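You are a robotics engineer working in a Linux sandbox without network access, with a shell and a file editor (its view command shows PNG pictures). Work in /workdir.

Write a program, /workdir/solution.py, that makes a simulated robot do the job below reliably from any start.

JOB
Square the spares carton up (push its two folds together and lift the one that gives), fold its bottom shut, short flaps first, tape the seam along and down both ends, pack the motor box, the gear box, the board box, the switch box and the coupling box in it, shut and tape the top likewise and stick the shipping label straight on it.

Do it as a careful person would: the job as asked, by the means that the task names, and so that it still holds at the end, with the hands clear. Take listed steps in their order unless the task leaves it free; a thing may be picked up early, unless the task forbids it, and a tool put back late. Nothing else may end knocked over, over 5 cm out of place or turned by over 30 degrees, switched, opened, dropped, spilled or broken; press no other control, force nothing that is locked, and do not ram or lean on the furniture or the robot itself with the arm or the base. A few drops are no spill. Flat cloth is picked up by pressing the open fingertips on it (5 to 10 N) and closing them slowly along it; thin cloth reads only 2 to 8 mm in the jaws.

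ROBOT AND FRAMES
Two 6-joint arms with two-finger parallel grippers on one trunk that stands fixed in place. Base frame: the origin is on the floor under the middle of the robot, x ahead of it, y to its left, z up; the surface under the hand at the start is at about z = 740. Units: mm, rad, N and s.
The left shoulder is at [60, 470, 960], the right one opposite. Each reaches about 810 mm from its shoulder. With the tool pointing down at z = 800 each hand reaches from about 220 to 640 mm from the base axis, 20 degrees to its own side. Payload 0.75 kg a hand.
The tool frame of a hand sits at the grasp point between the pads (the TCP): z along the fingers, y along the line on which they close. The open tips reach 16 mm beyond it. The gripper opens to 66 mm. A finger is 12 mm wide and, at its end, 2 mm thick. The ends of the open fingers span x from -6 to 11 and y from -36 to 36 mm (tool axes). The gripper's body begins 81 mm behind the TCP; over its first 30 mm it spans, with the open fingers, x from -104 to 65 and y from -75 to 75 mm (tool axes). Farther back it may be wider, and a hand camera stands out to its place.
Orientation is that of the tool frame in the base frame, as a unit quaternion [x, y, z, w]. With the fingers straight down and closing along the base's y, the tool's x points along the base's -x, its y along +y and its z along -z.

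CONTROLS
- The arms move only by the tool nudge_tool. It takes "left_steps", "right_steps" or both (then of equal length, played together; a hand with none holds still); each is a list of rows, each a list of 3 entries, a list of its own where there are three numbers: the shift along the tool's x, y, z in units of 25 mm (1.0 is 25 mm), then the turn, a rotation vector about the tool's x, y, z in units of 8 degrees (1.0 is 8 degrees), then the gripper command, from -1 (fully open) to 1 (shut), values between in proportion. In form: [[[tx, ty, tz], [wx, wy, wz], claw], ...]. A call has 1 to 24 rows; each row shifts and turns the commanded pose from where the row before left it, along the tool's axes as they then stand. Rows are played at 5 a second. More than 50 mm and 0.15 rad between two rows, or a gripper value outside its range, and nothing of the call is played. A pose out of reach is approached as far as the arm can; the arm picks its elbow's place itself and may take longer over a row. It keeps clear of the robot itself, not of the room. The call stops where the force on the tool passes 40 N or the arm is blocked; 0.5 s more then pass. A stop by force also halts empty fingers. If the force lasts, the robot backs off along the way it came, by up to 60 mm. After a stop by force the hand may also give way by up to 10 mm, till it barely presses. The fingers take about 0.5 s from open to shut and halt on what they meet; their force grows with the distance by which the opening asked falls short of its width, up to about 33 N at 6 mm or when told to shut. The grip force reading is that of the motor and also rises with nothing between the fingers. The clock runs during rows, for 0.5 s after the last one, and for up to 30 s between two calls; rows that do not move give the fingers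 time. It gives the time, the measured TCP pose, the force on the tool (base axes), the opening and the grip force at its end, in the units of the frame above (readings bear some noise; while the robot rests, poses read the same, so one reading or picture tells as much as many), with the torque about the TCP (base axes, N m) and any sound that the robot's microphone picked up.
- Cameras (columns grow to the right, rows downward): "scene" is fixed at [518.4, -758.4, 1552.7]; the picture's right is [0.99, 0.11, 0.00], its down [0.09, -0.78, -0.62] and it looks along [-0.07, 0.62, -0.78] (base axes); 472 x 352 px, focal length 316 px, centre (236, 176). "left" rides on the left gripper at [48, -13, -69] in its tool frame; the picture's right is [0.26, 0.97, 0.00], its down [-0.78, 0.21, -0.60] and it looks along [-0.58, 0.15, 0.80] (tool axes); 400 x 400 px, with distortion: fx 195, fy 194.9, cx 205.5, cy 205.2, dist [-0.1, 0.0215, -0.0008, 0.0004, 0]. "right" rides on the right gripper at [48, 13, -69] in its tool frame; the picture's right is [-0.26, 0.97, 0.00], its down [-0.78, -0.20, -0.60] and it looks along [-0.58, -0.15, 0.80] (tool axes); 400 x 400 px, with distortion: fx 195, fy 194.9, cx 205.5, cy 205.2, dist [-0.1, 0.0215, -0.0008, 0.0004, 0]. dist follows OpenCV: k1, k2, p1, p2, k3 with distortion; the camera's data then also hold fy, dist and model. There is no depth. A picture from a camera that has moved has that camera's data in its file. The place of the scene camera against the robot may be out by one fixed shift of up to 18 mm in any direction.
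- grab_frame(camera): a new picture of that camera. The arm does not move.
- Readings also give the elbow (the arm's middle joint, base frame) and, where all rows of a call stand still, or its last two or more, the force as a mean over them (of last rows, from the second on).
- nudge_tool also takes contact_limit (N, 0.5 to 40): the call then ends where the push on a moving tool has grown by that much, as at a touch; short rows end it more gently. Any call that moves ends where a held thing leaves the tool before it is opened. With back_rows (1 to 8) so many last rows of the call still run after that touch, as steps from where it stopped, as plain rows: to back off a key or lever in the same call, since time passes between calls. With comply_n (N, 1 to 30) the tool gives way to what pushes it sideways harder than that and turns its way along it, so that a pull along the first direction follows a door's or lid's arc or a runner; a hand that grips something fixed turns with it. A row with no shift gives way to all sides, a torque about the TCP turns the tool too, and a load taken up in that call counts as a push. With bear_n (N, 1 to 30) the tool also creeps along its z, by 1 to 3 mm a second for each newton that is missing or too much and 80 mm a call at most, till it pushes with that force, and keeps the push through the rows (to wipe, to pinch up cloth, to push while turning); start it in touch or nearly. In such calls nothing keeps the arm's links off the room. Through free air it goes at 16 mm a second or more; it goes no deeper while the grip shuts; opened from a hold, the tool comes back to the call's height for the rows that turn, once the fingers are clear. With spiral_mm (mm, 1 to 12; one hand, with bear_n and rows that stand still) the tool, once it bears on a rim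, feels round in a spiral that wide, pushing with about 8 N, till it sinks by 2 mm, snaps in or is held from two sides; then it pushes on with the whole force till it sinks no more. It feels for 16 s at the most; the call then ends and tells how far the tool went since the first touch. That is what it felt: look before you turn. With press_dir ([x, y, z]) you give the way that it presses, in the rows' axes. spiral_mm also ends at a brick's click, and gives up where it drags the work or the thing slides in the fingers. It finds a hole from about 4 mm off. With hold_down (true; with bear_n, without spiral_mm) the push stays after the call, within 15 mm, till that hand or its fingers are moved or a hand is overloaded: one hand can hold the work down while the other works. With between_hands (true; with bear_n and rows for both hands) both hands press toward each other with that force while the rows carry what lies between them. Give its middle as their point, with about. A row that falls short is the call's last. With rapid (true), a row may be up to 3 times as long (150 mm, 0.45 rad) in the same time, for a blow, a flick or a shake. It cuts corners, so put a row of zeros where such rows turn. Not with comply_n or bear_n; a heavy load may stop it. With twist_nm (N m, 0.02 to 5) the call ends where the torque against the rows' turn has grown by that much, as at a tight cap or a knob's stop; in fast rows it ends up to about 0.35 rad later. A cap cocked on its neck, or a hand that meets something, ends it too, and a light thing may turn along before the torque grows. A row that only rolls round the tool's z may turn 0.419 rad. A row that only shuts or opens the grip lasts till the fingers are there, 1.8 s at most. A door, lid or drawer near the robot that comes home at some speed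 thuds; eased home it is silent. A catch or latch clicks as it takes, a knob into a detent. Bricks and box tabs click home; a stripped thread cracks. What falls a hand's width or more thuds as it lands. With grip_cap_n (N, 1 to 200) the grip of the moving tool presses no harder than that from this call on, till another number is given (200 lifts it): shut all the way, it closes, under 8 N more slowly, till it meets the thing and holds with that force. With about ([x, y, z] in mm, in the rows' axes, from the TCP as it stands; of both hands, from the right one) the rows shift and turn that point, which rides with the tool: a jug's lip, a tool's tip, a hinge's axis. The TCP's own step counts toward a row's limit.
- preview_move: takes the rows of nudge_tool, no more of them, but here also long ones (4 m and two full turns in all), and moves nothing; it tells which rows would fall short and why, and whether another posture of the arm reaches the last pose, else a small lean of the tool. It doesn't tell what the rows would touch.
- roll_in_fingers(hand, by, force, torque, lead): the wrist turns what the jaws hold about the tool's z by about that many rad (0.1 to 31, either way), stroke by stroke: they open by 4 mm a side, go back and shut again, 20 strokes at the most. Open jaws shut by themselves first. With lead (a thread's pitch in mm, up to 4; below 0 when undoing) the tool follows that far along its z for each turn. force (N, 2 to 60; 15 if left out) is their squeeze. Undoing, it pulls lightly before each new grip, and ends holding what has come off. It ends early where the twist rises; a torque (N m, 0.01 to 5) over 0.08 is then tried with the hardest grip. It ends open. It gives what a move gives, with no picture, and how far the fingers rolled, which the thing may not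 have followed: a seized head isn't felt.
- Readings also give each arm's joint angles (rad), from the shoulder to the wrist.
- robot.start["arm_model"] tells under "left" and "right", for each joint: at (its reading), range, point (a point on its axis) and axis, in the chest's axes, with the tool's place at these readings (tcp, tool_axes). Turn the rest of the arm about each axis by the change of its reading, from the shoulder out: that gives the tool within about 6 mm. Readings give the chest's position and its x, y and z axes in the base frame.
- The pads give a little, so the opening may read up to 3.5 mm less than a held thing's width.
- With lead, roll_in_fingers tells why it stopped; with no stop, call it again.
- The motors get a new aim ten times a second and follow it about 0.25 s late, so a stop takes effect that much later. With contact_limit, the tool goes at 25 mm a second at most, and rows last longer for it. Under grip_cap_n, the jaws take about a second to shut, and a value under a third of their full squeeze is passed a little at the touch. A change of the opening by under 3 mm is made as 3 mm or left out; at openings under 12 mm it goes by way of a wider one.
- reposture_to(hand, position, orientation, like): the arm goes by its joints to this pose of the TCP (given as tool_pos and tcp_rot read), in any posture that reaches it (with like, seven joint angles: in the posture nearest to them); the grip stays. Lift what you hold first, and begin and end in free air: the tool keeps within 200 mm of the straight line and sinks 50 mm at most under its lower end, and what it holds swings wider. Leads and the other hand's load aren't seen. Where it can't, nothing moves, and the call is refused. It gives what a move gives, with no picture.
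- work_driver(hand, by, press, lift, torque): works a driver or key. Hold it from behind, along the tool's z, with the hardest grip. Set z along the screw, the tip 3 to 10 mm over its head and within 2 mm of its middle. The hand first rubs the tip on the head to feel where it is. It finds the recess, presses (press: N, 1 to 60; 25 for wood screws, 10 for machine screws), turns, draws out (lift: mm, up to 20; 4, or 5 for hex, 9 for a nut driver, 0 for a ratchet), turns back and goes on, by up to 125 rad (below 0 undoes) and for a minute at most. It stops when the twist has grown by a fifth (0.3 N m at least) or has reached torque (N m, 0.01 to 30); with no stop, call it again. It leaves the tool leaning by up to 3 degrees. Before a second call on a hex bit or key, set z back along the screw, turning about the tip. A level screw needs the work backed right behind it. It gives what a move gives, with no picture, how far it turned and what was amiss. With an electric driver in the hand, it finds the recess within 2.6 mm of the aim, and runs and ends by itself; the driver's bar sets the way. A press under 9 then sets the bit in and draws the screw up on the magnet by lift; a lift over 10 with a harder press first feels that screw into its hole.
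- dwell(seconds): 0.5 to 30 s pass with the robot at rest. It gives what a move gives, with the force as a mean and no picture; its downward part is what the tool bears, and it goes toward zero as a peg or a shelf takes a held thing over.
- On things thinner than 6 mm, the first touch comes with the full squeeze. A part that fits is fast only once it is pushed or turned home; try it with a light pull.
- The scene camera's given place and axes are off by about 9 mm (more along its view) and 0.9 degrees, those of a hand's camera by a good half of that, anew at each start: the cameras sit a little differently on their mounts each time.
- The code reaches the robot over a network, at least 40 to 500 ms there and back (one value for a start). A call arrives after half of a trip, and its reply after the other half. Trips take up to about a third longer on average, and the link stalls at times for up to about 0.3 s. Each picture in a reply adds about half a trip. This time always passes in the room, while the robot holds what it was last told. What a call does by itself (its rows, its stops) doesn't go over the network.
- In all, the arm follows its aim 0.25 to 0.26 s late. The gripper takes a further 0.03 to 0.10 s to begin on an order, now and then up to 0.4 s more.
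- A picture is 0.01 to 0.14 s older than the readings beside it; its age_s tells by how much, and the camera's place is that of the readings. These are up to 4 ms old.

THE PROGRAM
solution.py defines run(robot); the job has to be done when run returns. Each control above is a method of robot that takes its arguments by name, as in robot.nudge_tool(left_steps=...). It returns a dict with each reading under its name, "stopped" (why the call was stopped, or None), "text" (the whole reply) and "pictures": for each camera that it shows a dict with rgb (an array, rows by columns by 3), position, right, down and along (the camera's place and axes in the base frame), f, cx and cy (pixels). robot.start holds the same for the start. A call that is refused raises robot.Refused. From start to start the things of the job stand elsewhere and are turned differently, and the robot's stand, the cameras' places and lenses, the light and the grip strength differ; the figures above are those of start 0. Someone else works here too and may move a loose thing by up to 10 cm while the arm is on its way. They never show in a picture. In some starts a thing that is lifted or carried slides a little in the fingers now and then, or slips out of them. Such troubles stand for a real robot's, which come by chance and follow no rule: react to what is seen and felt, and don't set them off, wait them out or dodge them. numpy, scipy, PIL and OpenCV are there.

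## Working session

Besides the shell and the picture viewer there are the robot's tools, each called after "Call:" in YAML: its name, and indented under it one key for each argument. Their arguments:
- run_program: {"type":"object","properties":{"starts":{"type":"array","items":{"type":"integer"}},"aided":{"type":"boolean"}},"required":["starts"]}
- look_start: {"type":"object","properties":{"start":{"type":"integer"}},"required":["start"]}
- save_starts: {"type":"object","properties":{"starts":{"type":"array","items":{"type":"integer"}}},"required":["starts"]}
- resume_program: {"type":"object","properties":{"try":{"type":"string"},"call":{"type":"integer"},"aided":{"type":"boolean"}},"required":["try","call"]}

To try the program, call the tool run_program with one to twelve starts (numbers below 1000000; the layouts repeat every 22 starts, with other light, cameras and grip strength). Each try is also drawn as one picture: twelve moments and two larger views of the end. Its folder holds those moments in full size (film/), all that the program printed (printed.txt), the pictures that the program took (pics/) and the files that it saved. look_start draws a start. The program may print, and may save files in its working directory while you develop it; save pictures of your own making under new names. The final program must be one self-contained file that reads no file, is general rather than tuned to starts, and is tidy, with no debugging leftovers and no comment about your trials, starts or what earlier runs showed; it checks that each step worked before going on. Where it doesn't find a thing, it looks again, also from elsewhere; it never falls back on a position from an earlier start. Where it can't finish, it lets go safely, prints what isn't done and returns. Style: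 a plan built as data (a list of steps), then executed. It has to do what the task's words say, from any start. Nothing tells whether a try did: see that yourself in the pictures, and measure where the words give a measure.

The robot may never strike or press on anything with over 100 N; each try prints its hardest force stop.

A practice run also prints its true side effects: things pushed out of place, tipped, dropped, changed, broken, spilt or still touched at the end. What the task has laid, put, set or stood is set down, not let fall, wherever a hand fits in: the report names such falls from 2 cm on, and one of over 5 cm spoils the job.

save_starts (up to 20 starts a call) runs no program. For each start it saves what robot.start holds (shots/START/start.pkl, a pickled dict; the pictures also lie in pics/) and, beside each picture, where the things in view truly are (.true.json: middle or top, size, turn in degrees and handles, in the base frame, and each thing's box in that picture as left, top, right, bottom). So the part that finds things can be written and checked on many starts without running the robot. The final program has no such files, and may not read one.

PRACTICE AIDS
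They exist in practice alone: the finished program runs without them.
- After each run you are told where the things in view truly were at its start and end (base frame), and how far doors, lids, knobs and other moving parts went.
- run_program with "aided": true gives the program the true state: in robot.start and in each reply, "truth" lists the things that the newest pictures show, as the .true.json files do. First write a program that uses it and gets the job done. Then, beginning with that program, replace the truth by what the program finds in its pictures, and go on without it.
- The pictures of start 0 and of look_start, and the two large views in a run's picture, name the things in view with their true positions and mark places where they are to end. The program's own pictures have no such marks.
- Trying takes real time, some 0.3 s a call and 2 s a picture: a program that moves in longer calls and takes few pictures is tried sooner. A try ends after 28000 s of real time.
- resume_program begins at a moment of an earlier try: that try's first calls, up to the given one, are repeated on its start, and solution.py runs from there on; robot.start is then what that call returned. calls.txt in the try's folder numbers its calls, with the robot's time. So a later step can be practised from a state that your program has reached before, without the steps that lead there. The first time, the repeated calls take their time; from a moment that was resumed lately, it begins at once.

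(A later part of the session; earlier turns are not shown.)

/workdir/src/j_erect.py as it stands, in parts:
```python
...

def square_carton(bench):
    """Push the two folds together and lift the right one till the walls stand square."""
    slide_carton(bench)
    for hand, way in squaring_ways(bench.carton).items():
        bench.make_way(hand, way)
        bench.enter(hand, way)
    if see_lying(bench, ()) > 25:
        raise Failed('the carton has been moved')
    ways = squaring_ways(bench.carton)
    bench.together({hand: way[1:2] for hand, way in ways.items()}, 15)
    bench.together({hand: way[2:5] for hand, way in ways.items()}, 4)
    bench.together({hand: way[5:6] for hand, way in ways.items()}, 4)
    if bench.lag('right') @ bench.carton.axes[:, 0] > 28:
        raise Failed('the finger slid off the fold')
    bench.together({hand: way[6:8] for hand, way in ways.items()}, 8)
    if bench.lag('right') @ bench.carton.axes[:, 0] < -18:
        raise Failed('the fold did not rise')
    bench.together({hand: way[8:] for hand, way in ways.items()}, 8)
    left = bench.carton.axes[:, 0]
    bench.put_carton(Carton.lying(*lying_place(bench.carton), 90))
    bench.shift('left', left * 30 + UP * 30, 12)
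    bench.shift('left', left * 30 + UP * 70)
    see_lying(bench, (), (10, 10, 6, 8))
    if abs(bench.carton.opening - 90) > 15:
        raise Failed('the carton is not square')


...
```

```bash
cd /workdir; cat src/a_geometry.py; cat src/i_boxes.py
```

```text
"""Erect, tape, pack, close and label the spares carton with two arms.

Lengths are in mm. Joint angles are in rad, all other angles in degrees.
A pose is (position, axes), with the frame's axes as the columns of a matrix.
"""
import copy
import itertools
from dataclasses import dataclass, replace

import cv2
import numpy as np
from scipy.ndimage import map_coordinates, uniform_filter1d
from scipy.optimize import least_squares
from scipy.spatial.transform import Rotation

HANDS = ('left', 'right')
OTHER = {'left': 'right', 'right': 'left'}
TABLE = 740.0
UP = np.array([0.0, 0.0, 1.0])
SIGNS = np.array(list(itertools.product((-1.0, 1.0), repeat=3)))
LATTICE = np.array(list(itertools.product((-1.0, 0.0, 1.0), repeat=3)))


class Failed(Exception):
    """A step did not have the result it should have."""


class Slipped(Failed):
    """A held thing has left the fingers."""


# ---------------------------------------------------------------- geometry

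def vec(*values):
    return np.array(values, float)


def norm(v):
    return float(np.linalg.norm(v))


def unit(v):
    return np.asarray(v, float) / norm(v)


def cross(a, b):
    return vec(a[1] * b[2] - a[2] * b[1], a[2] * b[0] - a[0] * b[2], a[0] * b[1] - a[1] * b[0])


def sin(degrees):
    return np.sin(np.radians(degrees))


def cos(degrees):
    return np.cos(np.radians(degrees))


def heading(yaw, dip=0.0):
    """Unit vector along the compass angle yaw, pointing down by dip."""
    return vec(cos(yaw) * cos(dip), sin(yaw) * cos(dip), -sin(dip))


def bearing(v):
    return float(np.degrees(np.arctan2(v[1], v[0])))


def ramp(value, zero, one):
    return np.clip((value - zero) / (one - zero), 0, 1)


def turn(axis, rad):
    """Rotation about coordinate axis 0, 1 or 2; rad may be an array."""
    i, j = (axis + 1) % 3, (axis + 2) % 3
    m = np.zeros(np.shape(rad) + (3, 3))
    m[..., axis, axis] = 1
    m[..., i, i] = m[..., j, j] = np.cos(rad)
    m[..., j, i] = np.sin(rad)
    m[..., i, j] = -m[..., j, i]
    return m


def yawed(yaw):
    return turn(2, np.radians(yaw))


def spin(rotation_vector):
    return cv2.Rodrigues(np.array(rotation_vector, float))[0]


def spin_of(axes):
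    return Rotation.from_matrix(axes).as_rotvec()


def axes_zx(z, x):
    z = unit(z)
    x = unit(x - z * (x @ z))
    return np.column_stack([x, cross(z, x), z])


def axes_zy(z, y):
    z = unit(z)
    y = unit(y - z * (y @ z))
    return np.column_stack([cross(y, z), y, z])


def compose(a, b):
    return a[0] + a[1] @ b[0], a[1] @ b[1]


def invert(a):
    return -a[1].T @ a[0], a[1].T


def shifted(pose, shift):
    return (pose[0] + shift,) + tuple(pose[1:])


def between(a, b, stride, swing):
    """Poses from a (left out) to b, at most stride mm and swing rad apart."""
    return blend(a, b, step_count(a, b, stride, swing))


def step_count(a, b, stride, swing):
    need = max(norm(b[0] - a[0]) / stride, norm(spin_of(a[1].T @ b[1])) / swing)
    return max(1, int(np.ceil(need - 1e-6)))


def blend(a, b, count):
    twist = spin_of(a[1].T @ b[1])
    return [(a[0] + (b[0] - a[0]) * t, a[1] @ spin(twist * t))
            for t in np.arange(1, count + 1) / count]


def block(centre, axes, size):
    """A cuboid as four rows: its centre and its three half edges."""
    return np.vstack([centre, (axes * np.asarray(size, float) / 2).T])


def corners(blocks):
    blocks = np.asarray(blocks)
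    return blocks[..., :1, :] + SIGNS @ blocks[..., 1:, :]


def room_to_blocks(balls, blocks):
    """Distance of each ball (x, y, z, radius) from the nearest block."""
    blocks = np.asarray(blocks)
    half = np.linalg.norm(blocks[:, 1:], axis=2)
    edges = blocks[:, 1:] / half[..., None]
    along = (balls[..., :3] @ edges.reshape(-1, 3).T).reshape(balls.shape[:-1] + half.shape)
    out = np.abs(along - np.einsum('nij,nj->ni', edges, blocks[:, 0])) - half
    distance = np.linalg.norm(np.maximum(out, 0), axis=-1) + np.minimum(out.max(-1), 0)
    return distance.min(-1) - balls[..., 3]


def room_between(blocks, others):
    """Distance between two sets of blocks, going by points spread over them."""
    def spread(parts):
        points = np.asarray(parts)[:, :1] + LATTICE @ np.asarray(parts)[:, 1:]
        return np.insert(points.reshape(-1, 3), 3, 0, axis=1)
    return min(room_to_blocks(spread(blocks), others).min(),
               room_to_blocks(spread(others), blocks).min())


def room_to_balls(balls, others):
    """Distance of each ball from the nearest of the other balls."""
    a, b = balls[..., :3], others[:, :3]
    square = (a * a).sum(-1)[..., None] + (b * b).sum(-1) - 2 * a @ b.T
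    return (np.sqrt(np.maximum(square, 0)) - others[:, 3]).min(-1) - balls[..., 3]


# -------------------------------------------------------------- kinematics

SHOULDER = {'left': vec(60, 470, 960), 'right': vec(60, -470, 960)}
MIRROR = {'left': vec(-1, 1, 1, -1, 1, -1), 'right': np.ones(6)}
CAMERA = {'left': vec(48, -13, -69), 'right': vec(48, 13, -69)}
UPPER_ARM, FOREARM, HAND_LENGTH, CRANK = 305.9, 300.0, 199.7, 0.1974
REACH = 600.0
LOWEST = vec(-3.054, -1.815, 0.035, -3.054, -1.833, -3.054)
HIGHEST = vec(3.054, 1.222, 3.107, 3.054, 2.199, 3.054)
TOOL_IN_WRIST = np.array([[0, 0, 1.0], [0, 1, 0], [-1, 0, 0]])
OPEN, SHUT = 66.0, 0.0
TIP = 16.0
FINGER_SHAPE = vec(-1.6, 8.3, 0, 2, -24.8, 21.4, 6.4, 29.4)
PLATFORM = block(vec(-120, 0, 783), np.eye(3), (600, 1400, 100))


def joints(reading, hand):
    angles = reading[f'{hand}_joint angles']
    return vec(*angles[:2], *angles[3:]) * MIRROR[hand]


def links(hand, q):
    """Tool position and axes, elbow, wrist and joint axes; q may be a stack of postures."""
    q = np.asarray(q, float)
    waist = turn(2, q[..., 0])
    elbow = SHOULDER[hand] + (waist @ turn(1, q[..., 1] + CRANK))[..., 2] * UPPER_ARM
    forearm = waist @ turn(1, q[..., 1] + q[..., 2] - np.pi / 2)
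    wrist = elbow + forearm[..., 0] * FOREARM
    rolled = forearm @ turn(0, q[..., 3])
    axes = rolled @ turn(1, q[..., 4]) @ turn(0, q[..., 5]) @ TOOL_IN_WRIST
    hinges = (waist[..., 2], waist[..., 1], waist[..., 1], forearm[..., 0], rolled[..., 1],
              axes[..., 2])
    return wrist + axes[..., 2] * HAND_LENGTH, axes, elbow, wrist, hinges


def forward(hand, q):
    return links(hand, q)[:2]


def inverse(hand, pose, flipped):
    """Joint angles for a tool pose, and how far the wrist is from the shoulder."""
    wrist = pose[0] - pose[1][:, 2] * HAND_LENGTH - SHOULDER[hand]
    span = norm(wrist)
    length = np.clip(span, 20, UPPER_ARM + FOREARM - 1e-6)
    slope = np.arctan2(np.hypot(wrist[0], wrist[1]), wrist[2])
    inner = np.arccos((UPPER_ARM ** 2 + length ** 2 - FOREARM ** 2) / (2 * UPPER_ARM * length))
    outer = np.arccos((FOREARM ** 2 + length ** 2 - UPPER_ARM ** 2) / (2 * FOREARM * length))
    waist, shoulder = np.arctan2(wrist[1], wrist[0]), slope - inner - CRANK
    elbow = slope + outer - shoulder
    rest = (turn(2, waist) @ turn(1, shoulder + elbow - np.pi / 2)).T @ pose[1] @ TOOL_IN_WRIST.T
    side = -1 if flipped else 1
    bend = side * np.arccos(np.clip(rest[0, 0], -1, 1))
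    roll = np.arctan2(side * rest[1, 0], -side * rest[2, 0])
    twist = np.arctan2(side * rest[0, 1], side * rest[0, 2])
    return vec(waist, shoulder, elbow, roll, bend, twist), span


def follow(hand, poses, flipped, offset):
    """Postures along straight moves through the poses, and about how many mm they have to spare."""
    fine = [poses[0]] + [p for a, b in zip(poses, poses[1:]) for p in between(a, b, 30, 0.15)]
    path, spans = zip(*(inverse(hand, pose, flipped) for pose in fine))
    path = np.array(path)
    jump = np.abs(np.diff(path, axis=0)).max(initial=0)
    read = path - offset
    spare = min((read - LOWEST).min() - 0.03, (HIGHEST - read).min() - 0.03,
                np.abs(read[:, 4]).min() - 0.12, 0.8 - jump)
    return path, min(spare * 200, REACH - max(spans))


def joint_torques(hand, q, forces):
    """Joint torques (N m) of forces given as (point, force, number of joints that bear it)."""
    _, _, elbow, wrist, hinges = links(hand, q)
    pivots = [SHOULDER[hand]] * 2 + [elbow] + [wrist] * 3
    torque = np.zeros(6)
    for point, force, count in forces:
        for j in range(count):
            torque[j] += cross(point - pivots[j], force) @ hinges[j] / 1000
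    return torque


def hand_balls(hand, gap):
    """The gripper as balls in its tool frame; the first FINGER_BALLS are the fingers."""
    balls = []
    for z, side in itertools.product((13, 4, -6, -18, -32, -46, -62), (-1, 1)):
        share = min(1, (TIP - z) / 64)
        radius = 1 + 10 * share
        spread = (6 + 22 * share if z > -55 else 19) - radius
        balls += [(x + 1, side * (gap / 2 + 6 * share + radius), z, radius + 1)
                  for x in (-spread, 0, spread)]
    balls += [(x, y, -91, 15) for x in (-7, 7) for y in np.linspace(-63, 63, 7)]
    balls += [(-8, 0, -122, 28), (-8, 0, -150, 28), (0, 0, -180, 26), (0, 0, -200, 28),
              (-45, 0, -115, 20), (-62, 0, -110, 21), (-82, 0, -107, 27),
              (30, CAMERA[hand][1], -84, 9), (49, CAMERA[hand][1], -75, 14)]
    return np.array(balls, float)


FINGER_BALLS = 42
FOREARM_BALLS = np.array([(0.12, 36), (0.25, 38), (0.38, 30), (0.5, 26), (0.62, 26), (0.75, 30),
                          (0.88, 36), (1, 40)])
UPPER_ARM_BALLS = np.array([(0.15, 36), (0.3, 36), (0.45, 36), (0.6, 36), (0.75, 36), (0.9, 40)])


def arm_balls(hand, q, on_tool):
    """The whole arm as balls in the base frame, beginning with the balls on_tool."""
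    position, axes, elbow, wrist, _ = (np.asarray(part) for part in links(hand, q))
    centres = [position[..., None, :] + on_tool[:, :3] @ np.swapaxes(axes, -1, -2)]
    for start, end, balls in ((wrist, elbow, FOREARM_BALLS),
                              (elbow, SHOULDER[hand], UPPER_ARM_BALLS)):
        centres.append(start[..., None, :] + balls[:, :1] * (end - start)[..., None, :])
    centres = np.concatenate(centres, axis=-2)
    radii = np.concatenate([on_tool[:, 3], FOREARM_BALLS[:, 1], UPPER_ARM_BALLS[:, 1]])
    radii = np.broadcast_to(radii[:, None], centres.shape[:-1] + (1,))
    return np.concatenate([centres, radii], axis=-1)


def touching(point, normal, axes, gap, across=0.0):
    """Waypoint that sets the fingers' end (across: along the jaws' line) on a face."""
    corner = np.interp(axes[:, 0] @ normal, (-0.2, 0.2), FINGER_SHAPE[1::-1])
    return point - axes @ vec(corner, across, TIP), axes, gap


def pushing(waypoint, force):
    return tuple(waypoint[:3]) + (force,)


def force_of(waypoint):
    return waypoint[3] if len(waypoint) > 3 else np.zeros(3)


def drawn_back(waypoint, distance, gap):
    return waypoint[0] - waypoint[1][:, 2] * distance, waypoint[1], gap


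# ------------------------------------------------------------ steps: boxes

def size_of(box):
    return 2 * np.linalg.norm(box[1:], axis=1)


def frame_of(box):
    return box[0], box[1:].T * 2 / size_of(box)


def box_grips(size):
    """Tool poses in a box's frame, with the width they grip: easy and upright ones first."""
    leans = (0, 12, -12, 24, -24, 34, -34, 44, -44, 54, -54)
    for tight, lean, side, sign in itertools.product((False, True), leans, (1, 0), (1, -1)):
        if size[side] < OPEN - 3 and (size[side] > OPEN - 8) == tight:
            jaws = np.eye(3)[side] * sign
            axes = axes_zy(cross(UP, jaws) * sin(lean) - UP * cos(lean), jaws)
            height = max(size[2] - 20, 5.5 + TIP * cos(lean) + 6 * abs(sin(lean)))
            yield (UP * (height - size[2] / 2), axes), size[side]


def onto(box, grip, gap, rise, cant=0.0):
    """Waypoints from above a box down to a grip on it; cant tips the jaws' line."""
    position, axes = compose(frame_of(box), grip)
    axes = spin(cross(axes[:, 1], UP) * np.radians(cant)) @ axes
    position = position + UP * abs(cant) * 0.35
    return [(position + UP * rise, axes, gap), (position, axes, gap)]


@dataclass
class Carry:
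    """How a box is to be gripped, and where it is to be set down from how high."""
    grip: tuple
    width: float
    cant: float
    place: np.ndarray
    rise: float


def plan_carry(bench, hand, name, places, rise=60.0, leeway=6.0, touched=('table',)):
    """The most upright grip with which the box can go to the first of the places, or None."""
    box, without = bench.things[name][0], ('arm', name)
    for cants in ((0,), (10, -10)):
        grips = [(grip, width, cant) for grip, width in box_grips(size_of(box)) for cant in cants
                 if bench.ease(hand, onto(box, grip, OPEN, 70, cant), ['table'], without, UPRIGHT) > 4]
        for (grip, width, cant), place in itertools.product(grips, places):
            above, down = onto(place, grip, min(OPEN, width + 12), rise)
            sway = cross(down[1][:, 1], UP) * 9
            way = [above, down, shifted(down, sway), shifted(down, -sway)]
            if bench.ease(hand, way, touched, without, UPRIGHT) > leeway:
                return Carry(grip, width, cant, place, rise)
    return None


def search_box(bench, name):
    """Look for a box that is not where it was, from ever more places."""
    last, views = bench.things[name][0][0], []
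    for offset in (0, -170, 170, -400, 400, -650):
        target = vec(np.clip(last[0], 380, 560), np.clip(last[1] + offset, -950, 350), TABLE)
        views += [bench.peek(target), bench.look('scene')]
        if bench.see_box(name, views, 130) or bench.see_box(name, views, 900):
            return
    raise Failed(f'the {name} is not to be seen')


def take_box(bench, hand, name, carry):
    """Look at the box from just above, grip it and lift it."""
    arm, box = bench.arms[hand], bench.things[name][0]
    way = onto(box, carry.grip, OPEN, 70, carry.cant)
    bench.make_way(hand, way)
    bench.enter(hand, way, UPRIGHT)
    if not bench.see_box(name, [bench.look(hand)], 60):
        search_box(bench, name)
        raise Failed(f'the {name} was not where it had been')
    seen = bench.things[name][0]
    seen[1:3] *= np.sign(seen[1] @ box[1])
    if np.abs(corners(seen) - corners(box)).max() > 22:
        raise Failed(f'the {name} has been moved')
    above, down = onto(seen, carry.grip, OPEN, 30, carry.cant)
    bench.move(hand, [above, down], 9)
    if norm(bench.lag(hand)) > 8:
        raise Failed(f'the fingers did not get round the {name}')
    bench.grip(hand, SHUT)
    if abs(bench.gap(hand) + 1 - carry.width) > 4.5:
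        raise Failed(f'the fingers did not close on the {name}')
    size = size_of(seen)
    middle, axes = invert(carry.grip)
    ends = np.linspace(-1, 1, 3)[:, None] * axes[:, 0] * (size[0] - size[1]) / 2
    arm.hold(np.insert(middle + ends, 3, np.hypot(*size[1:]) / 2 + 2, axis=1))
    bench.shift(hand, UP * 75, 15)


def check_held(bench, hand, name, carry):
    if abs(bench.gap(hand) + 1 - carry.width) > 5:
        raise Slipped(f'the {name} is gone from the fingers')


def bring_box(bench, hand, name, carry):
    way = onto(carry.place, carry.grip, SHUT, carry.rise)
    bench.make_way(hand, way)
    bench.enter(hand, way, UPRIGHT)
    bench.settle(hand)
    check_held(bench, hand, name, carry)


def set_box_down(bench, hand, name, carry):
    above, down = onto(carry.place, carry.grip, SHUT, carry.rise)
    bench.move(hand, [shifted(down, UP * 16)], 16)
    check_held(bench, hand, name, carry)
    bench.move(hand, [shifted(down, UP * -2.5)], 5)
    bench.grip(hand, min(OPEN, carry.width + 14))
    bench.arms[hand].hold(NOTHING)
    bench.shift(hand, UP * 30, 10)
    bench.shift(hand, UP * (carry.rise - 28), 25)


def carry_box(bench, hand, name, carry, stages=(bring_box, set_box_down)):
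    """Take a box through the stages. If it falls, find it again; if a stage fails, put it back."""
    take_box(bench, hand, name, carry)
    origin, bench.things[name] = bench.things[name][0], []
    try:
        for stage in stages:
            stage(bench, hand, name, carry)
        bench.things[name] = [carry.place]
    except Slipped:
        bench.things[name] = [box_block(size_of(origin), *bench.pose(hand)[0][:2], 0)]
        back_off(bench)
        search_box(bench, name)
        raise
    except Failed:
        try:
            if len(bench.arms[hand].held):
                bench.shift(hand, UP * max(0, carry.place[0, 2] + carry.rise - bench.pose(hand)[0][2]))
                for stage in (bring_box, set_box_down):
                    stage(bench, hand, name, replace(carry, place=origin, rise=70.0))
        finally:
            bench.things[name] = [origin]
        raise


def free_spots(bench, name, room):
    """Bare cells, 15 mm apart, where a box has room."""
    free = (bench.depth > 55) & (smooth(bench.clear.astype(np.float32), 60) > 0.9)
    free &= ~cells_near(bench.loose([name]), room) & ~cells_near(bench.things['gun'], 88)
    return GRID[::3, ::3][free[::3, ::3]]


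def parking_places(bench, name):
    """Places beyond the tape gun, nearest to the right arm first."""
    size, shoulder = size_of(bench.things[name][0]), SHOULDER['right'][:2]
    spots = [spot for spot in free_spots(bench, name, 62) if spot[1] < bench.gun[1]]
    spots.sort(key=lambda spot: norm(spot - shoulder))
    return [box_block(size, *spot, bearing(spot - shoulder) + more)
            for spot in spots[:40] for more in (0, 180, 90, 270)]


def relay_places(bench, name):
    """Places between the arms, from which the right hand can take the box on."""
    size = size_of(bench.things[name][0])
    spots = sorted(free_spots(bench, name, 68), key=lambda spot: norm(spot - (300, 0)))
    return [box_block(size, *spot, bearing(spot - SHOULDER['right'][:2]) + more)
            for spot in spots[:30] for more in (0, 180)]


def parked(bench, name):
    return bench.things[name][0][0][1] < bench.gun[1] - 40


def park_box(bench):
    """Move one more box beyond the tape gun, by way of the left hand if need be."""
    names = sorted((name for name in BOXES if not parked(bench, name)),
                   key=lambda name: norm(bench.things[name][0][0] - SHOULDER['right']))
    for hand, name in itertools.chain(*(itertools.product([hand], names) for hand in HANDS[::-1])):
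        places = (parking_places if hand == 'right' else relay_places)(bench, name)
        carry = plan_carry(bench, hand, name, places)
        if carry:
            carry_box(bench, hand, name, carry)
            if hand == 'left':
                bench.rest(hand)
                carry = plan_carry(bench, 'right', name, parking_places(bench, name))
                if not carry:
                    raise Failed(f'the right hand cannot take the {name} on')
                carry_box(bench, 'right', name, carry)
            return
    if names:
        raise Failed('out of reach: ' + ', '.join(names))
```

```bash
cd /workdir; for s in 0 1 2 3 4 5 6 7 8 9 10 11; do echo "-- s$s"; grep -E "square_carton|STOP|PRINT" runs/102_start$s/log.txt | awk '/square_carton/{n++} {print}' | grep -vE "box" | cut -c1-175 | awk 'NR<=400' | grep -E "F\(-?[0-9]+,-?(1[0-9]|[5-9]),|PRINT|STOP" | head -9; done | sed 's/square_carton//' | head -80
```

```text
-- s0
#152 t354 :1803 | l lag(1,1,0) r0 g0.0 F(1,-9,-3) est(2,-11,-3) rd20 | r lag(-1,0,-2) r1 g0.0 F(-3,18,0) est(-1,18,1) rd24
#153 t356 :1804 | l lag(0,0,0) r0 g0.0 F(1,-9,-3) est(3,-11,-4) rd11 | r lag(-2,-3,-2) r1 g0.0 F(-3,18,0) est(-1,18,1) rd24
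#154 t359 :1807 | l lag(1,2,0) r0 g0.0 F(1,-3,-3) est(1,-5,-4) rd13 | r lag(4,-15,4) r2 g0.0 F(-1,7,0) est(-2,11,-1) rd15
PRINT trouble in "choose a site for packing": no room to stand the carton
-- s1
-- s2
#149 t285 :1803 | l lag(1,2,-1) r1 g0.0 F(1,-9,-3) est(2,-12,-4) rd36 | r lag(-5,-2,-1) r1 g0.0 F(-2,18,0) est(0,18,-1) rd22
#150 t287 :1804 | l lag(1,2,0) r0 g0.0 F(1,-9,-3) est(2,-11,-4) rd9 | r lag(-5,-1,1) r1 g0.0 F(-2,18,0) est(2,18,-3) rd21
#151 t289 :1807 | l lag(2,2,0) r1 g0.0 F(0,-3,-3) est(3,-9,-4) rd13 | r lag(2,1,3) r1 g0.0 F(-1,7,0) est(1,6,-2) rd9
#501 STOP ['travel:1235', 'enter:1242', 'peek:1318'] stopped in row 16 (left hand): the force on the tool passed its limit at 40 N (t [ 2.3 -2.4  1.8]
PRINT trouble in "lay the label on": the carton does not show where or as it should be
PRINT trouble in "lay the label on": the carton does not show where or as it should be
PRINT trouble in "lay the label on": the carton does not show where or as it should be
PRINT not done: lay the label on; press the label down
-- s3
#169 t370 :1803 | l lag(2,1,1) r0 g0.0 F(2,-9,-3) est(2,-10,-4) rd27 | r lag(-3,0,0) r0 g0.0 F(-3,18,0) est(-2,18,-1) rd23
#170 t373 :1804 | l lag(2,0,2) r0 g0.0 F(2,-9,-3) est(3,-13,-4) rd12 | r lag(-5,-2,1) r1 g0.0 F(-3,18,0) est(0,18,-3) rd21
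#171 t375 :1807 | l lag(3,0,3) r0 g0.0 F(1,-3,-3) est(2,-6,-4) rd7 | r lag(1,-16,5) r1 g0.0 F(-1,7,0) est(-2,12,-4) rd15
#172 STOP [':1810', 'erect_carton:1845'] stopped in row 15 (right hand): the arm was blocked; the commanded pose is now t [-2.4  3.2 -0.6] [-0.8  0.9  2.2]
PRINT trouble in "square the carton and stand it up": stopped in row 15 (right hand): the arm was blocked; the commanded pose is now the measured one
#183 t404 :1803 | l lag(3,2,2) r0 g0.0 F(1,-9,-3) est(2,-11,-5) rd34 | r lag(-3,2,-2) r1 g0.0 F(-3,18,0) est(-1,17,0) rd23
#184 t407 :1804 | l lag(3,2,2) r0 g0.0 F(1,-9,-3) est(2,-10,-5) rd10 | r lag(-5,-1,0) r1 g0.0 F(-3,18,0) est(0,18,-2) rd22
#185 t410 :1807 | l lag(3,2,3) r0 g0.0 F(1,-3,-3) est(3,-9,-5) rd10 | r lag(3,-15,6) r2 g0.0 F(-1,7,0) est(-1,11,-3) rd17
#443 STOP ['fold_right_flap:1990'] stopped in row 4 (right hand): the force on the tool passed its limit at 40 N (t [4.  2.8 1.4]
-- s4
#143 t252 :1803 | l lag(3,1,2) r0 g0.0 F(1,-9,-3) est(2,-11,-4) rd29 | r lag(-1,1,-1) r0 g0.0 F(-2,18,0) est(-2,18,0) rd23
#144 t254 :1804 | l lag(4,1,2) r0 g0.0 F(1,-9,-3) est(2,-12,-5) rd14 | r lag(-5,-3,-1) r1 g0.0 F(-2,18,0) est(0,19,0) rd21
#145 t257 :1807 | l lag(3,1,2) r0 g0.0 F(0,-3,-3) est(1,-6,-4) rd6 | r lag(3,-17,5) r2 g0.0 F(-1,7,0) est(0,12,-3) rd16
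#146 STOP [':1810', 'erect_carton:1845'] stopped in row 15 (right hand): the arm was blocked; the commanded pose is now t [-1.8  1.7  0.1] [ 4.9 -0.2  1.7]
PRINT trouble in "square the carton and stand it up": stopped in row 15 (right hand): the arm was blocked; the commanded pose is now the measured one
#157 t283 :1803 | l lag(4,3,2) r0 g0.0 F(1,-9,-3) est(1,-11,-4) rd31 | r lag(-4,0,-2) r1 g0.0 F(-2,18,0) est(-1,18,0) rd21
#158 t285 :1804 | l lag(5,3,1) r0 g0.0 F(1,-9,-3) est(2,-12,-4) rd12 | r lag(-3,0,0) r1 g0.0 F(-2,18,0) est(-1,17,-1) rd19
#159 t287 :1807 | l lag(5,2,2) r0 g0.0 F(0,-3,-3) est(1,-6,-4) rd10 | r lag(0,3,1) r1 g0.0 F(-1,7,0) est(0,6,-1) rd9
PRINT trouble in "square the carton and stand it up": the carton does not show where or as it should be
-- s5
#149 t284 :1803 | l lag(-2,1,0) r1 g0.0 F(1,-9,-3) est(2,-11,-4) rd30 | r lag(-2,2,0) r0 g0.0 F(-2,18,0) est(-1,17,-1) rd21
#150 t286 :1804 | l lag(-1,1,0) r1 g0.0 F(1,-9,-3) est(3,-13,-5) rd14 | r lag(-4,0,0) r1 g0.0 F(-2,18,0) est(1,18,-2) rd20
#151 t288 :1807 | l lag(0,2,-1) r1 g0.0 F(0,-3,-3) est(2,-7,-4) rd5 | r lag(3,-14,4) r2 g0.0 F(-1,7,0) est(0,12,-2) rd16
#421 STOP ['fold_right_flap:1988'] stopped in row 15 (right hand): the force on the tool passed its limit at 40 N ( [-1.2 -1.8  3. ]
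PRINT trouble in "fold the top shut": stopped in row 15 (right hand): the force on the tool passed its limit at 40 N (the readings are from after the stop); the commanded pose
PRINT not done: fold the top shut; take the tape gun; tape the top; put the tape gun back; lay the label on; press the label down
-- s6
-- s7
#180 t402 :1803 | l lag(-1,1,0) r1 g0.0 F(2,-9,-3) est(4,-12,-4) rd28 | r lag(-3,1,0) r1 g0.0 F(-4,18,0) est(-2,17,-1) rd21
#181 t405 :1804 | l lag(0,1,1) r0 g0.0 F(2,-9,-3) est(4,-12,-5) rd11 | r lag(-4,-1,0) r1 g0.0 F(-4,18,0) est(-1,18,-1) rd21
#182 t408 :1807 | l lag(0,2,0) r1 g0.0 F(1,-3,-3) est(4,-8,-4) rd7 | r lag(2,-15,5) r2 g0.0 F(-1,7,0) est(-1,10,-2) rd13
#183 STOP [':1810', 'erect_carton:1845'] stopped in row 18 (right hand): the arm was blocked; the commanded pose is now t [ 5.5 -5.1 -0.7] [4.8 0.8 0.9]
PRINT trouble in "square the carton and stand it up": stopped in row 18 (right hand): the arm was blocked; the commanded pose is now the measured one
#194 t438 :1803 | l lag(0,1,0) r0 g0.0 F(2,-9,-3) est(3,-11,-4) rd34 | r lag(-3,0,-2) r1 g0.0 F(-3,18,0) est(-2,18,0) rd22
#195 STOP [':1804', 'erect_carton:1845'] stopped in row 9 (right hand): the arm was blocked; the commanded pose is now th [ 5.3 -5.9 -1.4] [-3.8 -1.4  0.3]
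PRINT trouble in "square the carton and stand it up": stopped in row 9 (right hand): the arm was blocked; the commanded pose is now the measured one
#213 t487 :1803 | l lag(1,2,0) r0 g0.0 F(2,-9,-3) est(3,-11,-4) rd36 | r lag(-4,0,-3) r0 g0.0 F(-3,18,0) est(-4,18,1) rd25
-- s8
#175 t346 :1803 | l lag(6,4,0) r1 g0.0 F(0,-9,-3) est(-1,-9,-3) rd21 | r lag(-3,2,-2) r0 g0.0 F(0,18,0) est(-1,17,1) rd20
#176 t349 :1804 | l lag(11,8,0) r1 g0.0 F(0,-9,-3) est(-1,-10,-4) rd15 | r lag(3,6,2) r1 g0.0 F(0,18,0) est(-2,16,0) rd18
#177 t351 :1807 | l lag(11,8,1) r1 g0.0 F(0,-3,-3) est(-2,-4,-4) rd16 | r lag(1,7,2) r1 g0.0 F(0,7,0) est(-2,4,-1) rd7
PRINT trouble in "fold the bottom shut": out of the left arm's reach
-- s9
#175 t366 :1803 | l lag(5,3,2) r1 g0.0 F(1,-9,-3) est(1,-12,-5) rd23 | r lag(1,3,-2) r0 g0.0 F(-1,18,0) est(-2,17,3) rd23
#176 t368 :1804 | l lag(5,3,1) r0 g0.0 F(1,-9,-3) est(2,-13,-5) rd19 | r lag(4,0,-1) r1 g0.0 F(-1,18,0) est(-3,18,3) rd21
#177 t371 :1807 | l lag(6,3,2) r1 g0.0 F(0,-3,-3) est(1,-6,-5) rd13 | r lag(6,-15,1) r2 g0.0 F(0,7,0) est(-3,12,0) rd15
PRINT trouble in "fold the bottom shut": out of the left arm's reach
-- s10
#126 t294 :1803 | l lag(-1,1,-2) r0 g0.0 F(3,-9,-3) est(3,-10,-3) rd28 | r lag(-3,6,0) r1 g0.0 F(-5,17,0) est(-2,15,-2) rd21
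#127 t296 :1804 | l lag(1,1,-3) r0 g0.0 F(3,-9,-3) est(2,-8,-2) rd5 | r lag(-4,6,1) r1 g0.0 F(-5,17,0) est(-1,15,-3) rd19
#128 t299 :1807 | l lag(0,0,-1) r0 g0.0 F(1,-3,-3) est(0,-2,-2) rd11 | r lag(-1,5,1) r1 g0.0 F(-2,7,0) est(0,5,-1) rd11
PRINT trouble in "square the carton and stand it up": the carton does not show where or as it should be
#146 t335 :1803 | l lag(-2,-1,0) r1 g0.0 F(1,-7,-3) est(4,-11,-5) rd15 | r lag(1,5,0) r0 g0.0 F(-2,13,0) est(-1,12,0) rd16
#147 t338 :1804 | l lag(-3,-1,0) r0 g0.0 F(1,-3,-3) est(0,-2,-4) rd8 | r lag(3,8,4) r1 g0.0 F(-1,7,0) est(0,5,-2) rd6
PRINT trouble in "square the carton and stand it up": the carton does not show where or as it should be
#165 t373 :1803 | l lag(-1,0,-1) r0 g0.0 F(0,-6,-3) est(1,-7,-3) rd10 | r lag(5,6,3) r1 g0.0 F(0,12,0) est(0,11,-1) rd18
#166 t375 :1804 | l lag(-2,0,-2) r0 g0.0 F(0,-3,-3) est(1,-4,-3) rd6 | r lag(5,7,4) r2 g0.0 F(0,7,0) est(-1,5,-1) rd8
-- s11
#162 t295 :1803 | l lag(2,1,2) r1 g0.0 F(0,-9,-3) est(1,-11,-5) rd35 | r lag(-1,1,-1) r0 g0.0 F(0,18,0) est(0,17,1) rd22
#163 t297 :1804 | l lag(2,2,2) r0 g0.0 F(0,-9,-3) est(2,-14,-5) rd13 | r lag(0,-1,1) r0 g0.0 F(0,18,0) est(0,18,-1) rd23
#164 t300 :1807 | l lag(2,2,2) r0 g0.0 F(0,-3,-3) est(2,-8,-6) rd9 | r lag(2,-16,4) r2 g0.0 F(0,7,0) est(-1,13,-3) rd17
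#216 STOP ['fold_front_flap:2034'] stopped in row 4 (right hand): the force on the tool passed its limit at 40 N (t [-2.9 -3.  -4.3]
PRINT trouble in "fold the bottom shut": stopped in row 4 (right hand): the force on the tool passed its limit at 40 N (the readings are from after the stop); the commanded po
#218 STOP ['travel:1235', 'rest:1302', 'back_off:2587'] stopped in row 7 (left hand): the force on the tool passed its limit at 40 N (th [-7.2  4.8 -5.6]
```

```bash
cd /workdir; for s in 0 1 2 3 4 5 6 7 8 9 10 11; do echo "-- s$s"; grep -A4 -E "stand_carton.*g66" runs/102_start$s/log.txt | grep -E " see " | tail -1 | cut -c1-250;  grep -B1 -E "stand_carton.*g66" runs/102_start$s/log.txt | tail -2 | cut -c1-120; done
```

```text
-- s0
-- s1
-- s2
-- s3
  #201 see [ 426.6 -148.3  127.9   58. ] -> [ 425.6 -146.   128.4   51.3] front [ 339.  -146.9  877.5] | truth  [337, -146, 876] y-51.0 t90; backW 128; leftW 52; rightW 52
#199 t442 stand_carton:1836 | l lag(4,2,3) r0 g2.6 F(0,0,-2) est(0,-1,-2) rd12
#200 t445 stand_carton:1840 | l lag(3,2,1) r0 g66.1 F(0,0,0) est(0,-1,0) rd14
-- s4
-- s5
  #167 see [ 423.3 -149.5  127.5   58. ] -> [ 423.  -145.5  128.3   53.7] front [ 336.5 -149.7  877.5] | truth  [339, -153, 876] y-51.0 t90; backW 127; leftW 53; rightW 53
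#165 t318 stand_carton:1836 | l lag(3,3,-1) r0 g2.5 F(0,0,-2) est(0,-1,-2) rd13
#166 t321 stand_carton:1840 | l lag(2,1,-1) r1 g66.1 F(0,0,0) est(-1,0,1) rd14
-- s6
-- s7
  #252 see [ 428.  -143.5  128.3   58. ] -> [ 429.3 -132.4  134.2   50.7] front [ 343.1 -141.   877.5] | truth  [347, -142, 876] y-45.0 t90; frontT 2; leftW 50; rightW 50
#250 t584 stand_carton:1836 | l lag(3,2,0) r0 g2.6 F(0,0,-2) est(0,0,-2) rd8
#251 t587 stand_carton:1840 | l lag(3,1,-1) r0 g66.0 F(0,0,0) est(-2,1,1) rd14
-- s8
  #181 see [ 494.1 -169.1   89.4   90. ] -> [ 497.6 -162.1   89.6   91.6] front [ 497.6 -162.1  742. ] | truth  [493, -1
#184 t370 pinch_flap:1821 stand_carton:1831 | l lag(-1,1,0) r0 g66.0 F(0,0,0) est(0,0,-1) rd11
-- s9
-- s10
-- s11
```

```bash
cd /workdir; cat src/e_survey.py; sed -n 95,225p src/c_vision.py; cat /tmp/b3.py
```

```text
# ------------------------------------------------------------------ survey

CELL = 5.0
GRID = np.stack(np.meshgrid(np.arange(150, 900, CELL), np.arange(-1200, 700, CELL),
                            indexing='ij'), axis=-1)


def top_view(views, colour, height):
    """Map of how much a colour is seen at each GRID cell, at a height over the table."""
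    total, weight = np.zeros(GRID.shape[:2]), np.full(GRID.shape[:2], 0.02)
    for view in views:
        rays = vec(*GRID[0, 0], TABLE + height) - view.pose[0]
        lens = np.array([[view.focal, 0, view.middle[0]], [0, view.focal, view.middle[1]],
                         [0, 0, 1]])
        warp = lens @ view.pose[1].T @ np.column_stack([(0, CELL, 0), (CELL, 0, 0), rays])
        shown, seen = (cv2.warpPerspective(image.astype(np.float32), warp, GRID.shape[1::-1],
                                           flags=cv2.INTER_LINEAR | cv2.WARP_INVERSE_MAP)
                       for image in (view.hidden == 0, view.colour(colour)))
        x, y = GRID[:, :1, 0] - view.pose[0][0], GRID[:1, :, 1] - view.pose[0][1]
        distance = np.sqrt(x * x + y * y + rays[2] ** 2)
        ahead = view.pose[1][0, 2] * x + view.pose[1][1, 2] * y + view.pose[1][2, 2] * rays[2] > 0
        trust = np.maximum(-rays[2] / distance - 0.25, 0) * 500 / distance * (shown > 0.99) * ahead
        total += trust * seen
        weight += trust
    return total / weight


def smooth(chart, width):
    return cv2.GaussianBlur(chart, (0, 0), width / CELL / 3)


def peak(chart):
    index = np.unravel_index(chart.argmax(), chart.shape)
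    return GRID[index], chart[index]


def cells_near(blocks, distance):
    """Mask of the cells within a distance of the blocks' footprints."""
    mask = np.ones(GRID.shape[:2], np.uint8)
    for points in corners(blocks):
        cells = np.rint((points[:, :2] - GRID[0, 0]) / CELL).astype(np.int32)
        cv2.fillConvexPoly(mask, cv2.convexHull(cells[:, ::-1].copy()), 0)
    return cv2.distanceTransform(mask, cv2.DIST_L2, 5) * CELL <= distance


def cell_value(chart, points):
    index = (np.asarray(points)[..., :2] - GRID[0, 0]) / CELL
    return map_coordinates(chart, np.moveaxis(np.atleast_2d(index), -1, 0), float, 1)


def largest_patch(mask):
    _, labels, stats, _ = cv2.connectedComponentsWithStats(mask.astype(np.uint8))
    return labels == 1 + stats[1:, cv2.CC_STAT_AREA].argmax() if mask.any() else mask


def table_depth(bare):
    """How far each cell lies inside the table's edge (below 0: outside it)."""
    patch = cv2.morphologyEx((bare > 0.55).astype(np.uint8), cv2.MORPH_OPEN, np.ones((8, 8)))
    if patch.sum() * CELL ** 2 < 1e5:
        raise Failed('the table is not in view')
    top = np.zeros(patch.shape, np.uint8)
    cv2.fillConvexPoly(top, cv2.convexHull(cv2.findNonZero(patch)), 1)
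    return (cv2.distanceTransform(top, cv2.DIST_L2, 5)
            - cv2.distanceTransform(1 - top, cv2.DIST_L2, 5)) * CELL


def best_views(views, point, count):
    """The views that show a point unhidden, from nearest and from most steeply above."""
    def merit(view):
        ray = view.pose[0] - point
        around = view.project(point + 35 * np.array([heading(a) for a in range(0, 360, 45)]))
        shown = (view.sample(view.hidden, around, 1) == 0).mean()
        return shown ** 3 * view.focal * ray[2] / (ray @ ray)
    return [view for view in sorted(views, key=merit, reverse=True)[:count] if merit(view) > 0.03]


def find_flat_carton(views):
    patch = largest_patch((top_view(views, 'card', 10) > 0.5) & (GRID[..., 0] < 720))
    if patch.sum() * CELL ** 2 < 2e4:
        raise Failed('no flat carton in view')
    guess = np.r_[GRID[patch].mean(0) + (0, WIDTH / 2), 90]
    match = locate(flat_carton, guess, (45, 45, 18), [Sight.of(view, 'card') for view in views])
    if not match.good(0.4, 40):
        raise Failed('the flat carton does not show clearly')
    return match.values


def find_gun(views, allowed):
    """The lying tape gun's x, y and yaw, or None."""
    red = top_view(views, 'red', 50) * allowed
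    ring = smooth(top_view(views, 'tape', 50), 130)
    hub, strength = peak(smooth(red, 60) * ring)
    views = best_views(views, vec(*hub, TABLE + 50), 2)
    if strength < 0.03 or not views:
        return None
    yaw = max(range(0, 360, 5), key=lambda a: cell_value(
        red, [hub - heading(a + 10)[:2] * r for r in range(80, 190, 10)]).sum())
    guess = np.r_[hub - (yawed(yaw) @ ROLL)[:2], yaw]
    match = locate(lambda v: gun_red_parts(gun_lying(*v)), guess, (10, 10, 6),
                   [Sight.of(view, 'red') for view in views])
    return match.values if match.good(0.5, 30) else None


def find_label(views, allowed):
    """The label's x, y and yaw on its feeder, or None."""
    dark = top_view(views, 'dark', 65) * allowed
    centre, strength = peak(smooth(top_view(views, 'white', FEEDER_SIZE[2]) * allowed, 70)
                            * smooth(dark, 150))
    views = best_views(views, vec(*centre, TABLE + FEEDER_SIZE[2]), 2)
    if strength < 0.03 or not views:
        return None
    match = locate(lambda v: [corners(label_block(*v))], np.r_[centre, 0], (10, 10, 20),
                   [Sight.of(view, 'white') for view in views])
    return match.values if match.good(0.5, 25) else None


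def find_leaflet(views, bare, depth):
    """A block round the leaflet that stands at the back of the table, in a list."""
    white = (smooth(top_view(views, 'white', 0), 90) > 0.3) & (bare < 0.15)
    white &= (GRID[..., 0] > 550) & (depth > 100).any(0)
    patch = largest_patch(cv2.morphologyEx(white.astype(np.uint8), cv2.MORPH_OPEN, np.ones((9, 9))))
    if patch.sum() * CELL ** 2 < 1.5e4:
        return []
    centre, size, angle = cv2.minAreaRect(GRID[patch].astype(np.float32))
    return [box_block(size + (270,), *centre, angle)]


def box_sight(view, colour):
    other = np.max([view.colour(name) for name in ('table', 'card', 'blue', 'yellow', 'green', 'red')
                    if name != colour], axis=0)
    inside = np.maximum(view.colour(colour), view.colour('pale') * (1 - other))
    inside = cv2.morphologyEx(inside, cv2.MORPH_CLOSE, np.ones((5, 5)))
    return Sight(view, inside, 1 - inside)


def find_box(name, views, allowed, any_way_up=False):
    """A box's block, or None."""
    colour, size = BOXES[name]
    chart = top_view(views, colour, size[2] * 0.8)
    chart = smooth(chart * allowed, 40) - 0.7 * smooth(chart, 150)
    chart *= ramp(smooth(top_view(views, 'table', size[2] / 2), 25), 0.7, 0.1)
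    chart *= ramp(smooth(top_view(views, 'table', 0), 200), 0, 0.35)
    sizes = [size] + any_way_up * [(size[0], size[2], size[1]), (size[1], size[2], size[0])]
    for _ in range(5):
        centre, strength = peak(chart)
        near = best_views(views, vec(*centre, TABLE + size[2]), 2)
        if strength < 0.12 or not near:
            return None
        sights, found = [box_sight(view, colour) for view in near], []
        for s in sizes:
            match = locate(lambda v: [corners(box_block(s, *v))], np.r_[centre, 0], (9, 9, 60),
                           sights)
            if match.good(0.55, 18):
                found.append((match.agreeing / match.total, box_block(s, *match.values)))
        if found:
            return max(found, key=lambda f: f[0])[1]
        chart[np.linalg.norm(GRID - centre, axis=2) < 45] = 0
    return None
            return ramp(self.light / level, 0.75, 0.55) * ramp(np.hypot(red, blue), 0.35, 0.25)
        plain = ramp(np.hypot(red, blue), 0.22, 0.12)
        if name == 'pale':
            return plain * ramp(self.light / level, 0.4, 0.55)
        return plain * ramp(self.light / level, 0.85, 1.1)


@dataclass
class Sight:
    """A view with the evidence, pixel by pixel, for a thing and for its surroundings."""
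    view: View
    inside: np.ndarray
    outside: np.ndarray

    @classmethod
    def of(cls, view, colour):
        inside = view.colour(colour)
        return cls(view, inside, 1 - inside)

    def __post_init__(self):
        self.evidence = ((self.inside - self.outside) * (self.view.hidden == 0)).astype(np.float32)

    def cover(self, pieces):
        """Pixels of the thing that the pieces cover, less those of its surroundings."""
        window, mask = self.view.stencil(pieces)
        return float((self.evidence[window] * mask).sum())

    def outline(self, pieces):
        """Points on the silhouette, as weights of the pieces' corners, and their normals."""
        view, first, weights, normals = self.view, 0, [], []
        pixels = view.project(np.vstack(pieces))
        for piece in pieces:
            flat = pixels[first:first + len(piece)].astype(np.float32)
            hull = cv2.convexHull(flat, returnPoints=False)[:, 0] + first
            first += len(piece)
            for i, j in zip(hull, np.roll(hull, -1)):
                edge = pixels[j] - pixels[i]
                count = int(min(norm(edge) / 3 + 0.5, 150))
                if count:
                    rows = np.zeros((count, len(pixels)))
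                    rows[:, j] = (np.arange(count) + 0.5) / count
                    rows[:, i] = 1 - rows[:, j]
                    weights.append(rows)
                    normals.append(np.tile(unit([edge[1], -edge[0]]), (count, 1)))
        if not weights:
            return np.zeros((0, len(pixels))), np.zeros((0, 2))
        weights, normals = np.vstack(weights), np.vstack(normals)
        points = weights @ pixels
        free = view.sample(view.draw(pieces), points + 2 * normals, 1) < 0.1
        for step in (-3, 3):
            free &= view.sample(view.hidden, points + step * normals, 1) == 0
        return weights[free], normals[free]

    def trace(self, pieces, reach):
        """Outline points with the picture's edge within reach pixels, and the count of all."""
        view = self.view
        weights, normals = self.outline(pieces)
        points = weights @ view.project(np.vstack(pieces))
        steps = np.arange(-reach - 3, reach + 3.1, 0.5)
        lines = points[:, None] + steps[:, None] * normals[:, None]
        seen = view.sample(view.hidden, lines, 1) == 0
        inside, outside = (uniform_filter1d(view.sample(image, lines) * seen, 5)
                           for image in (self.inside, self.outside))
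        merit = np.minimum(inside[:, 2:-10], outside[:, 10:-2])
        merit = np.minimum(merit, 0.8) + 0.2 * (inside[:, 4:-8] + outside[:, 8:-4])
        best = (merit - 0.3 * np.abs(steps[6:-6]) / reach).argmax(1)
        found = merit[np.arange(len(best)), best] > 0.7
        points = (points + steps[6 + best][:, None] * normals)[found]
        weights, normals, total = weights[found], normals[found], len(found)
        lines = points[:, None] + np.arange(-3, 3.1, 0.5)[:, None] * normals[:, None]
        colours = np.stack([view.sample(view.rgb[..., c], lines) for c in range(3)], -1)
        colours -= 0.85 * colours.mean(-1, keepdims=True)
        inner, outer = colours[:, :2].mean(1), colours[:, -2:].mean(1)
        contrast = (inner - outer) / (((inner - outer) ** 2).sum(1, keepdims=True) + 1)
        share = np.einsum('nsc,nc->ns', colours[:, 2:-2] - outer[:, None], contrast)
        offsets = np.clip(share, 0, 1).sum(1) * 0.5 - 2.25
        return weights, normals, (points * normals).sum(1) + offsets, total


@dataclass
class Match:
    """Fitted values, with their information matrix and the outline points that agree."""
    values: np.ndarray
    information: np.ndarray
    agreeing: int
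    total: int

    def good(self, share, count):
        return self.agreeing >= max(count, share * self.total)


def search(shape, guess, spread, sights, rounds=12, crowd=48):
    """Values near guess at which shape(values) covers most of the thing and least else."""
    random = np.random.default_rng(0)
    mean, scatter = np.zeros(len(guess)), np.eye(len(guess))
    for _ in range(rounds):
        tries = random.multivariate_normal(mean, scatter, crowd)
        shapes = [shape(guess + z * spread) for z in tries]
        merit = [sum(sight.cover(pieces) for sight in sights) - 2 * z @ z
                 for pieces, z in zip(shapes, tries)]
        best = tries[np.argsort(merit)[-crowd // 6:]]
        scatter = 0.3 * scatter + 0.7 * (best - mean).T @ (best - mean) / len(best)
        mean = best.mean(0)
    return guess + mean * spread


def fit(shape, guess, spread, sights, reaches=(8, 4, 3, 2)):
    """Move the silhouette of shape(values) onto the edges in the pictures."""
    guess, spread = vec(*guess), vec(*spread)
    z = np.zeros(len(guess))
    for reach in reaches:
        traces = [sight.trace(shape(guess + z * spread), reach) for sight in sights]

        def errors(at):
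            points = np.vstack(shape(guess + at * spread))
            return np.concatenate([(weights @ sight.view.project(points) * normals).sum(1) - aims
                                   for sight, (weights, normals, aims, _) in zip(sights, traces)])

        for scale in (reach, reach / 2, reach / 4, reach / 5):
            error = errors(z)
            slope = np.column_stack([(errors(z + dz) - error) * 1e3
                                     for dz in np.eye(len(z)) / 1e3])
            trusted = slope.T / (1 + (error / scale) ** 2)
            z = z - np.linalg.solve(trusted @ slope + np.eye(len(z)), trusted @ error + z)
    return Match(guess + z * spread, trusted @ slope / np.outer(spread, spread),
                 int((np.abs(errors(z)) < 1.2).sum()), sum(trace[3] for trace in traces))


def locate(shape, guess, spread, sights):
    rough = search(shape, vec(*guess), vec(*spread), sights)
    return fit(shape, rough, spread, sights)
import sys;sys.path.insert(0,'/workdir/dev')
from lib import *
ims=[];E=[]
for s,n,t,off,vd,depth in pickle.load(open('/tmp/boxcases.pkl','rb')):
    v=View.__new__(View);v.__dict__.update(vd);name=t['name']
    tb=box_block(t['size'],*(vec(*t['centre'])+off)[:2],t['yaw'])
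    box=find_box(name,[v],(depth>0)&cells_near([tb],60))
    e=None if box is None else vec(*(box[0]-tb[0])[:2],(bearing(box[1])-t['yaw']+90)%180-90)
    if e is None or norm(e[:2])>6 or abs(e[2])>4:
        print(s,n,name,v.camera,t['tilt'],e);im=show(v,[corners(tb)],1,(0,255,0));im=show(v,[] if e is None else [corners(box)],1,im=im)[40:300,110:370].copy();cv2.putText(im,f'{s}:{n}',(4,16),0,.55,(255,255,0),1);ims.append(im)
    else: E.append(e)
print(len(E),np.std(E,axis=0));ims and save(ims[:18],6)
```

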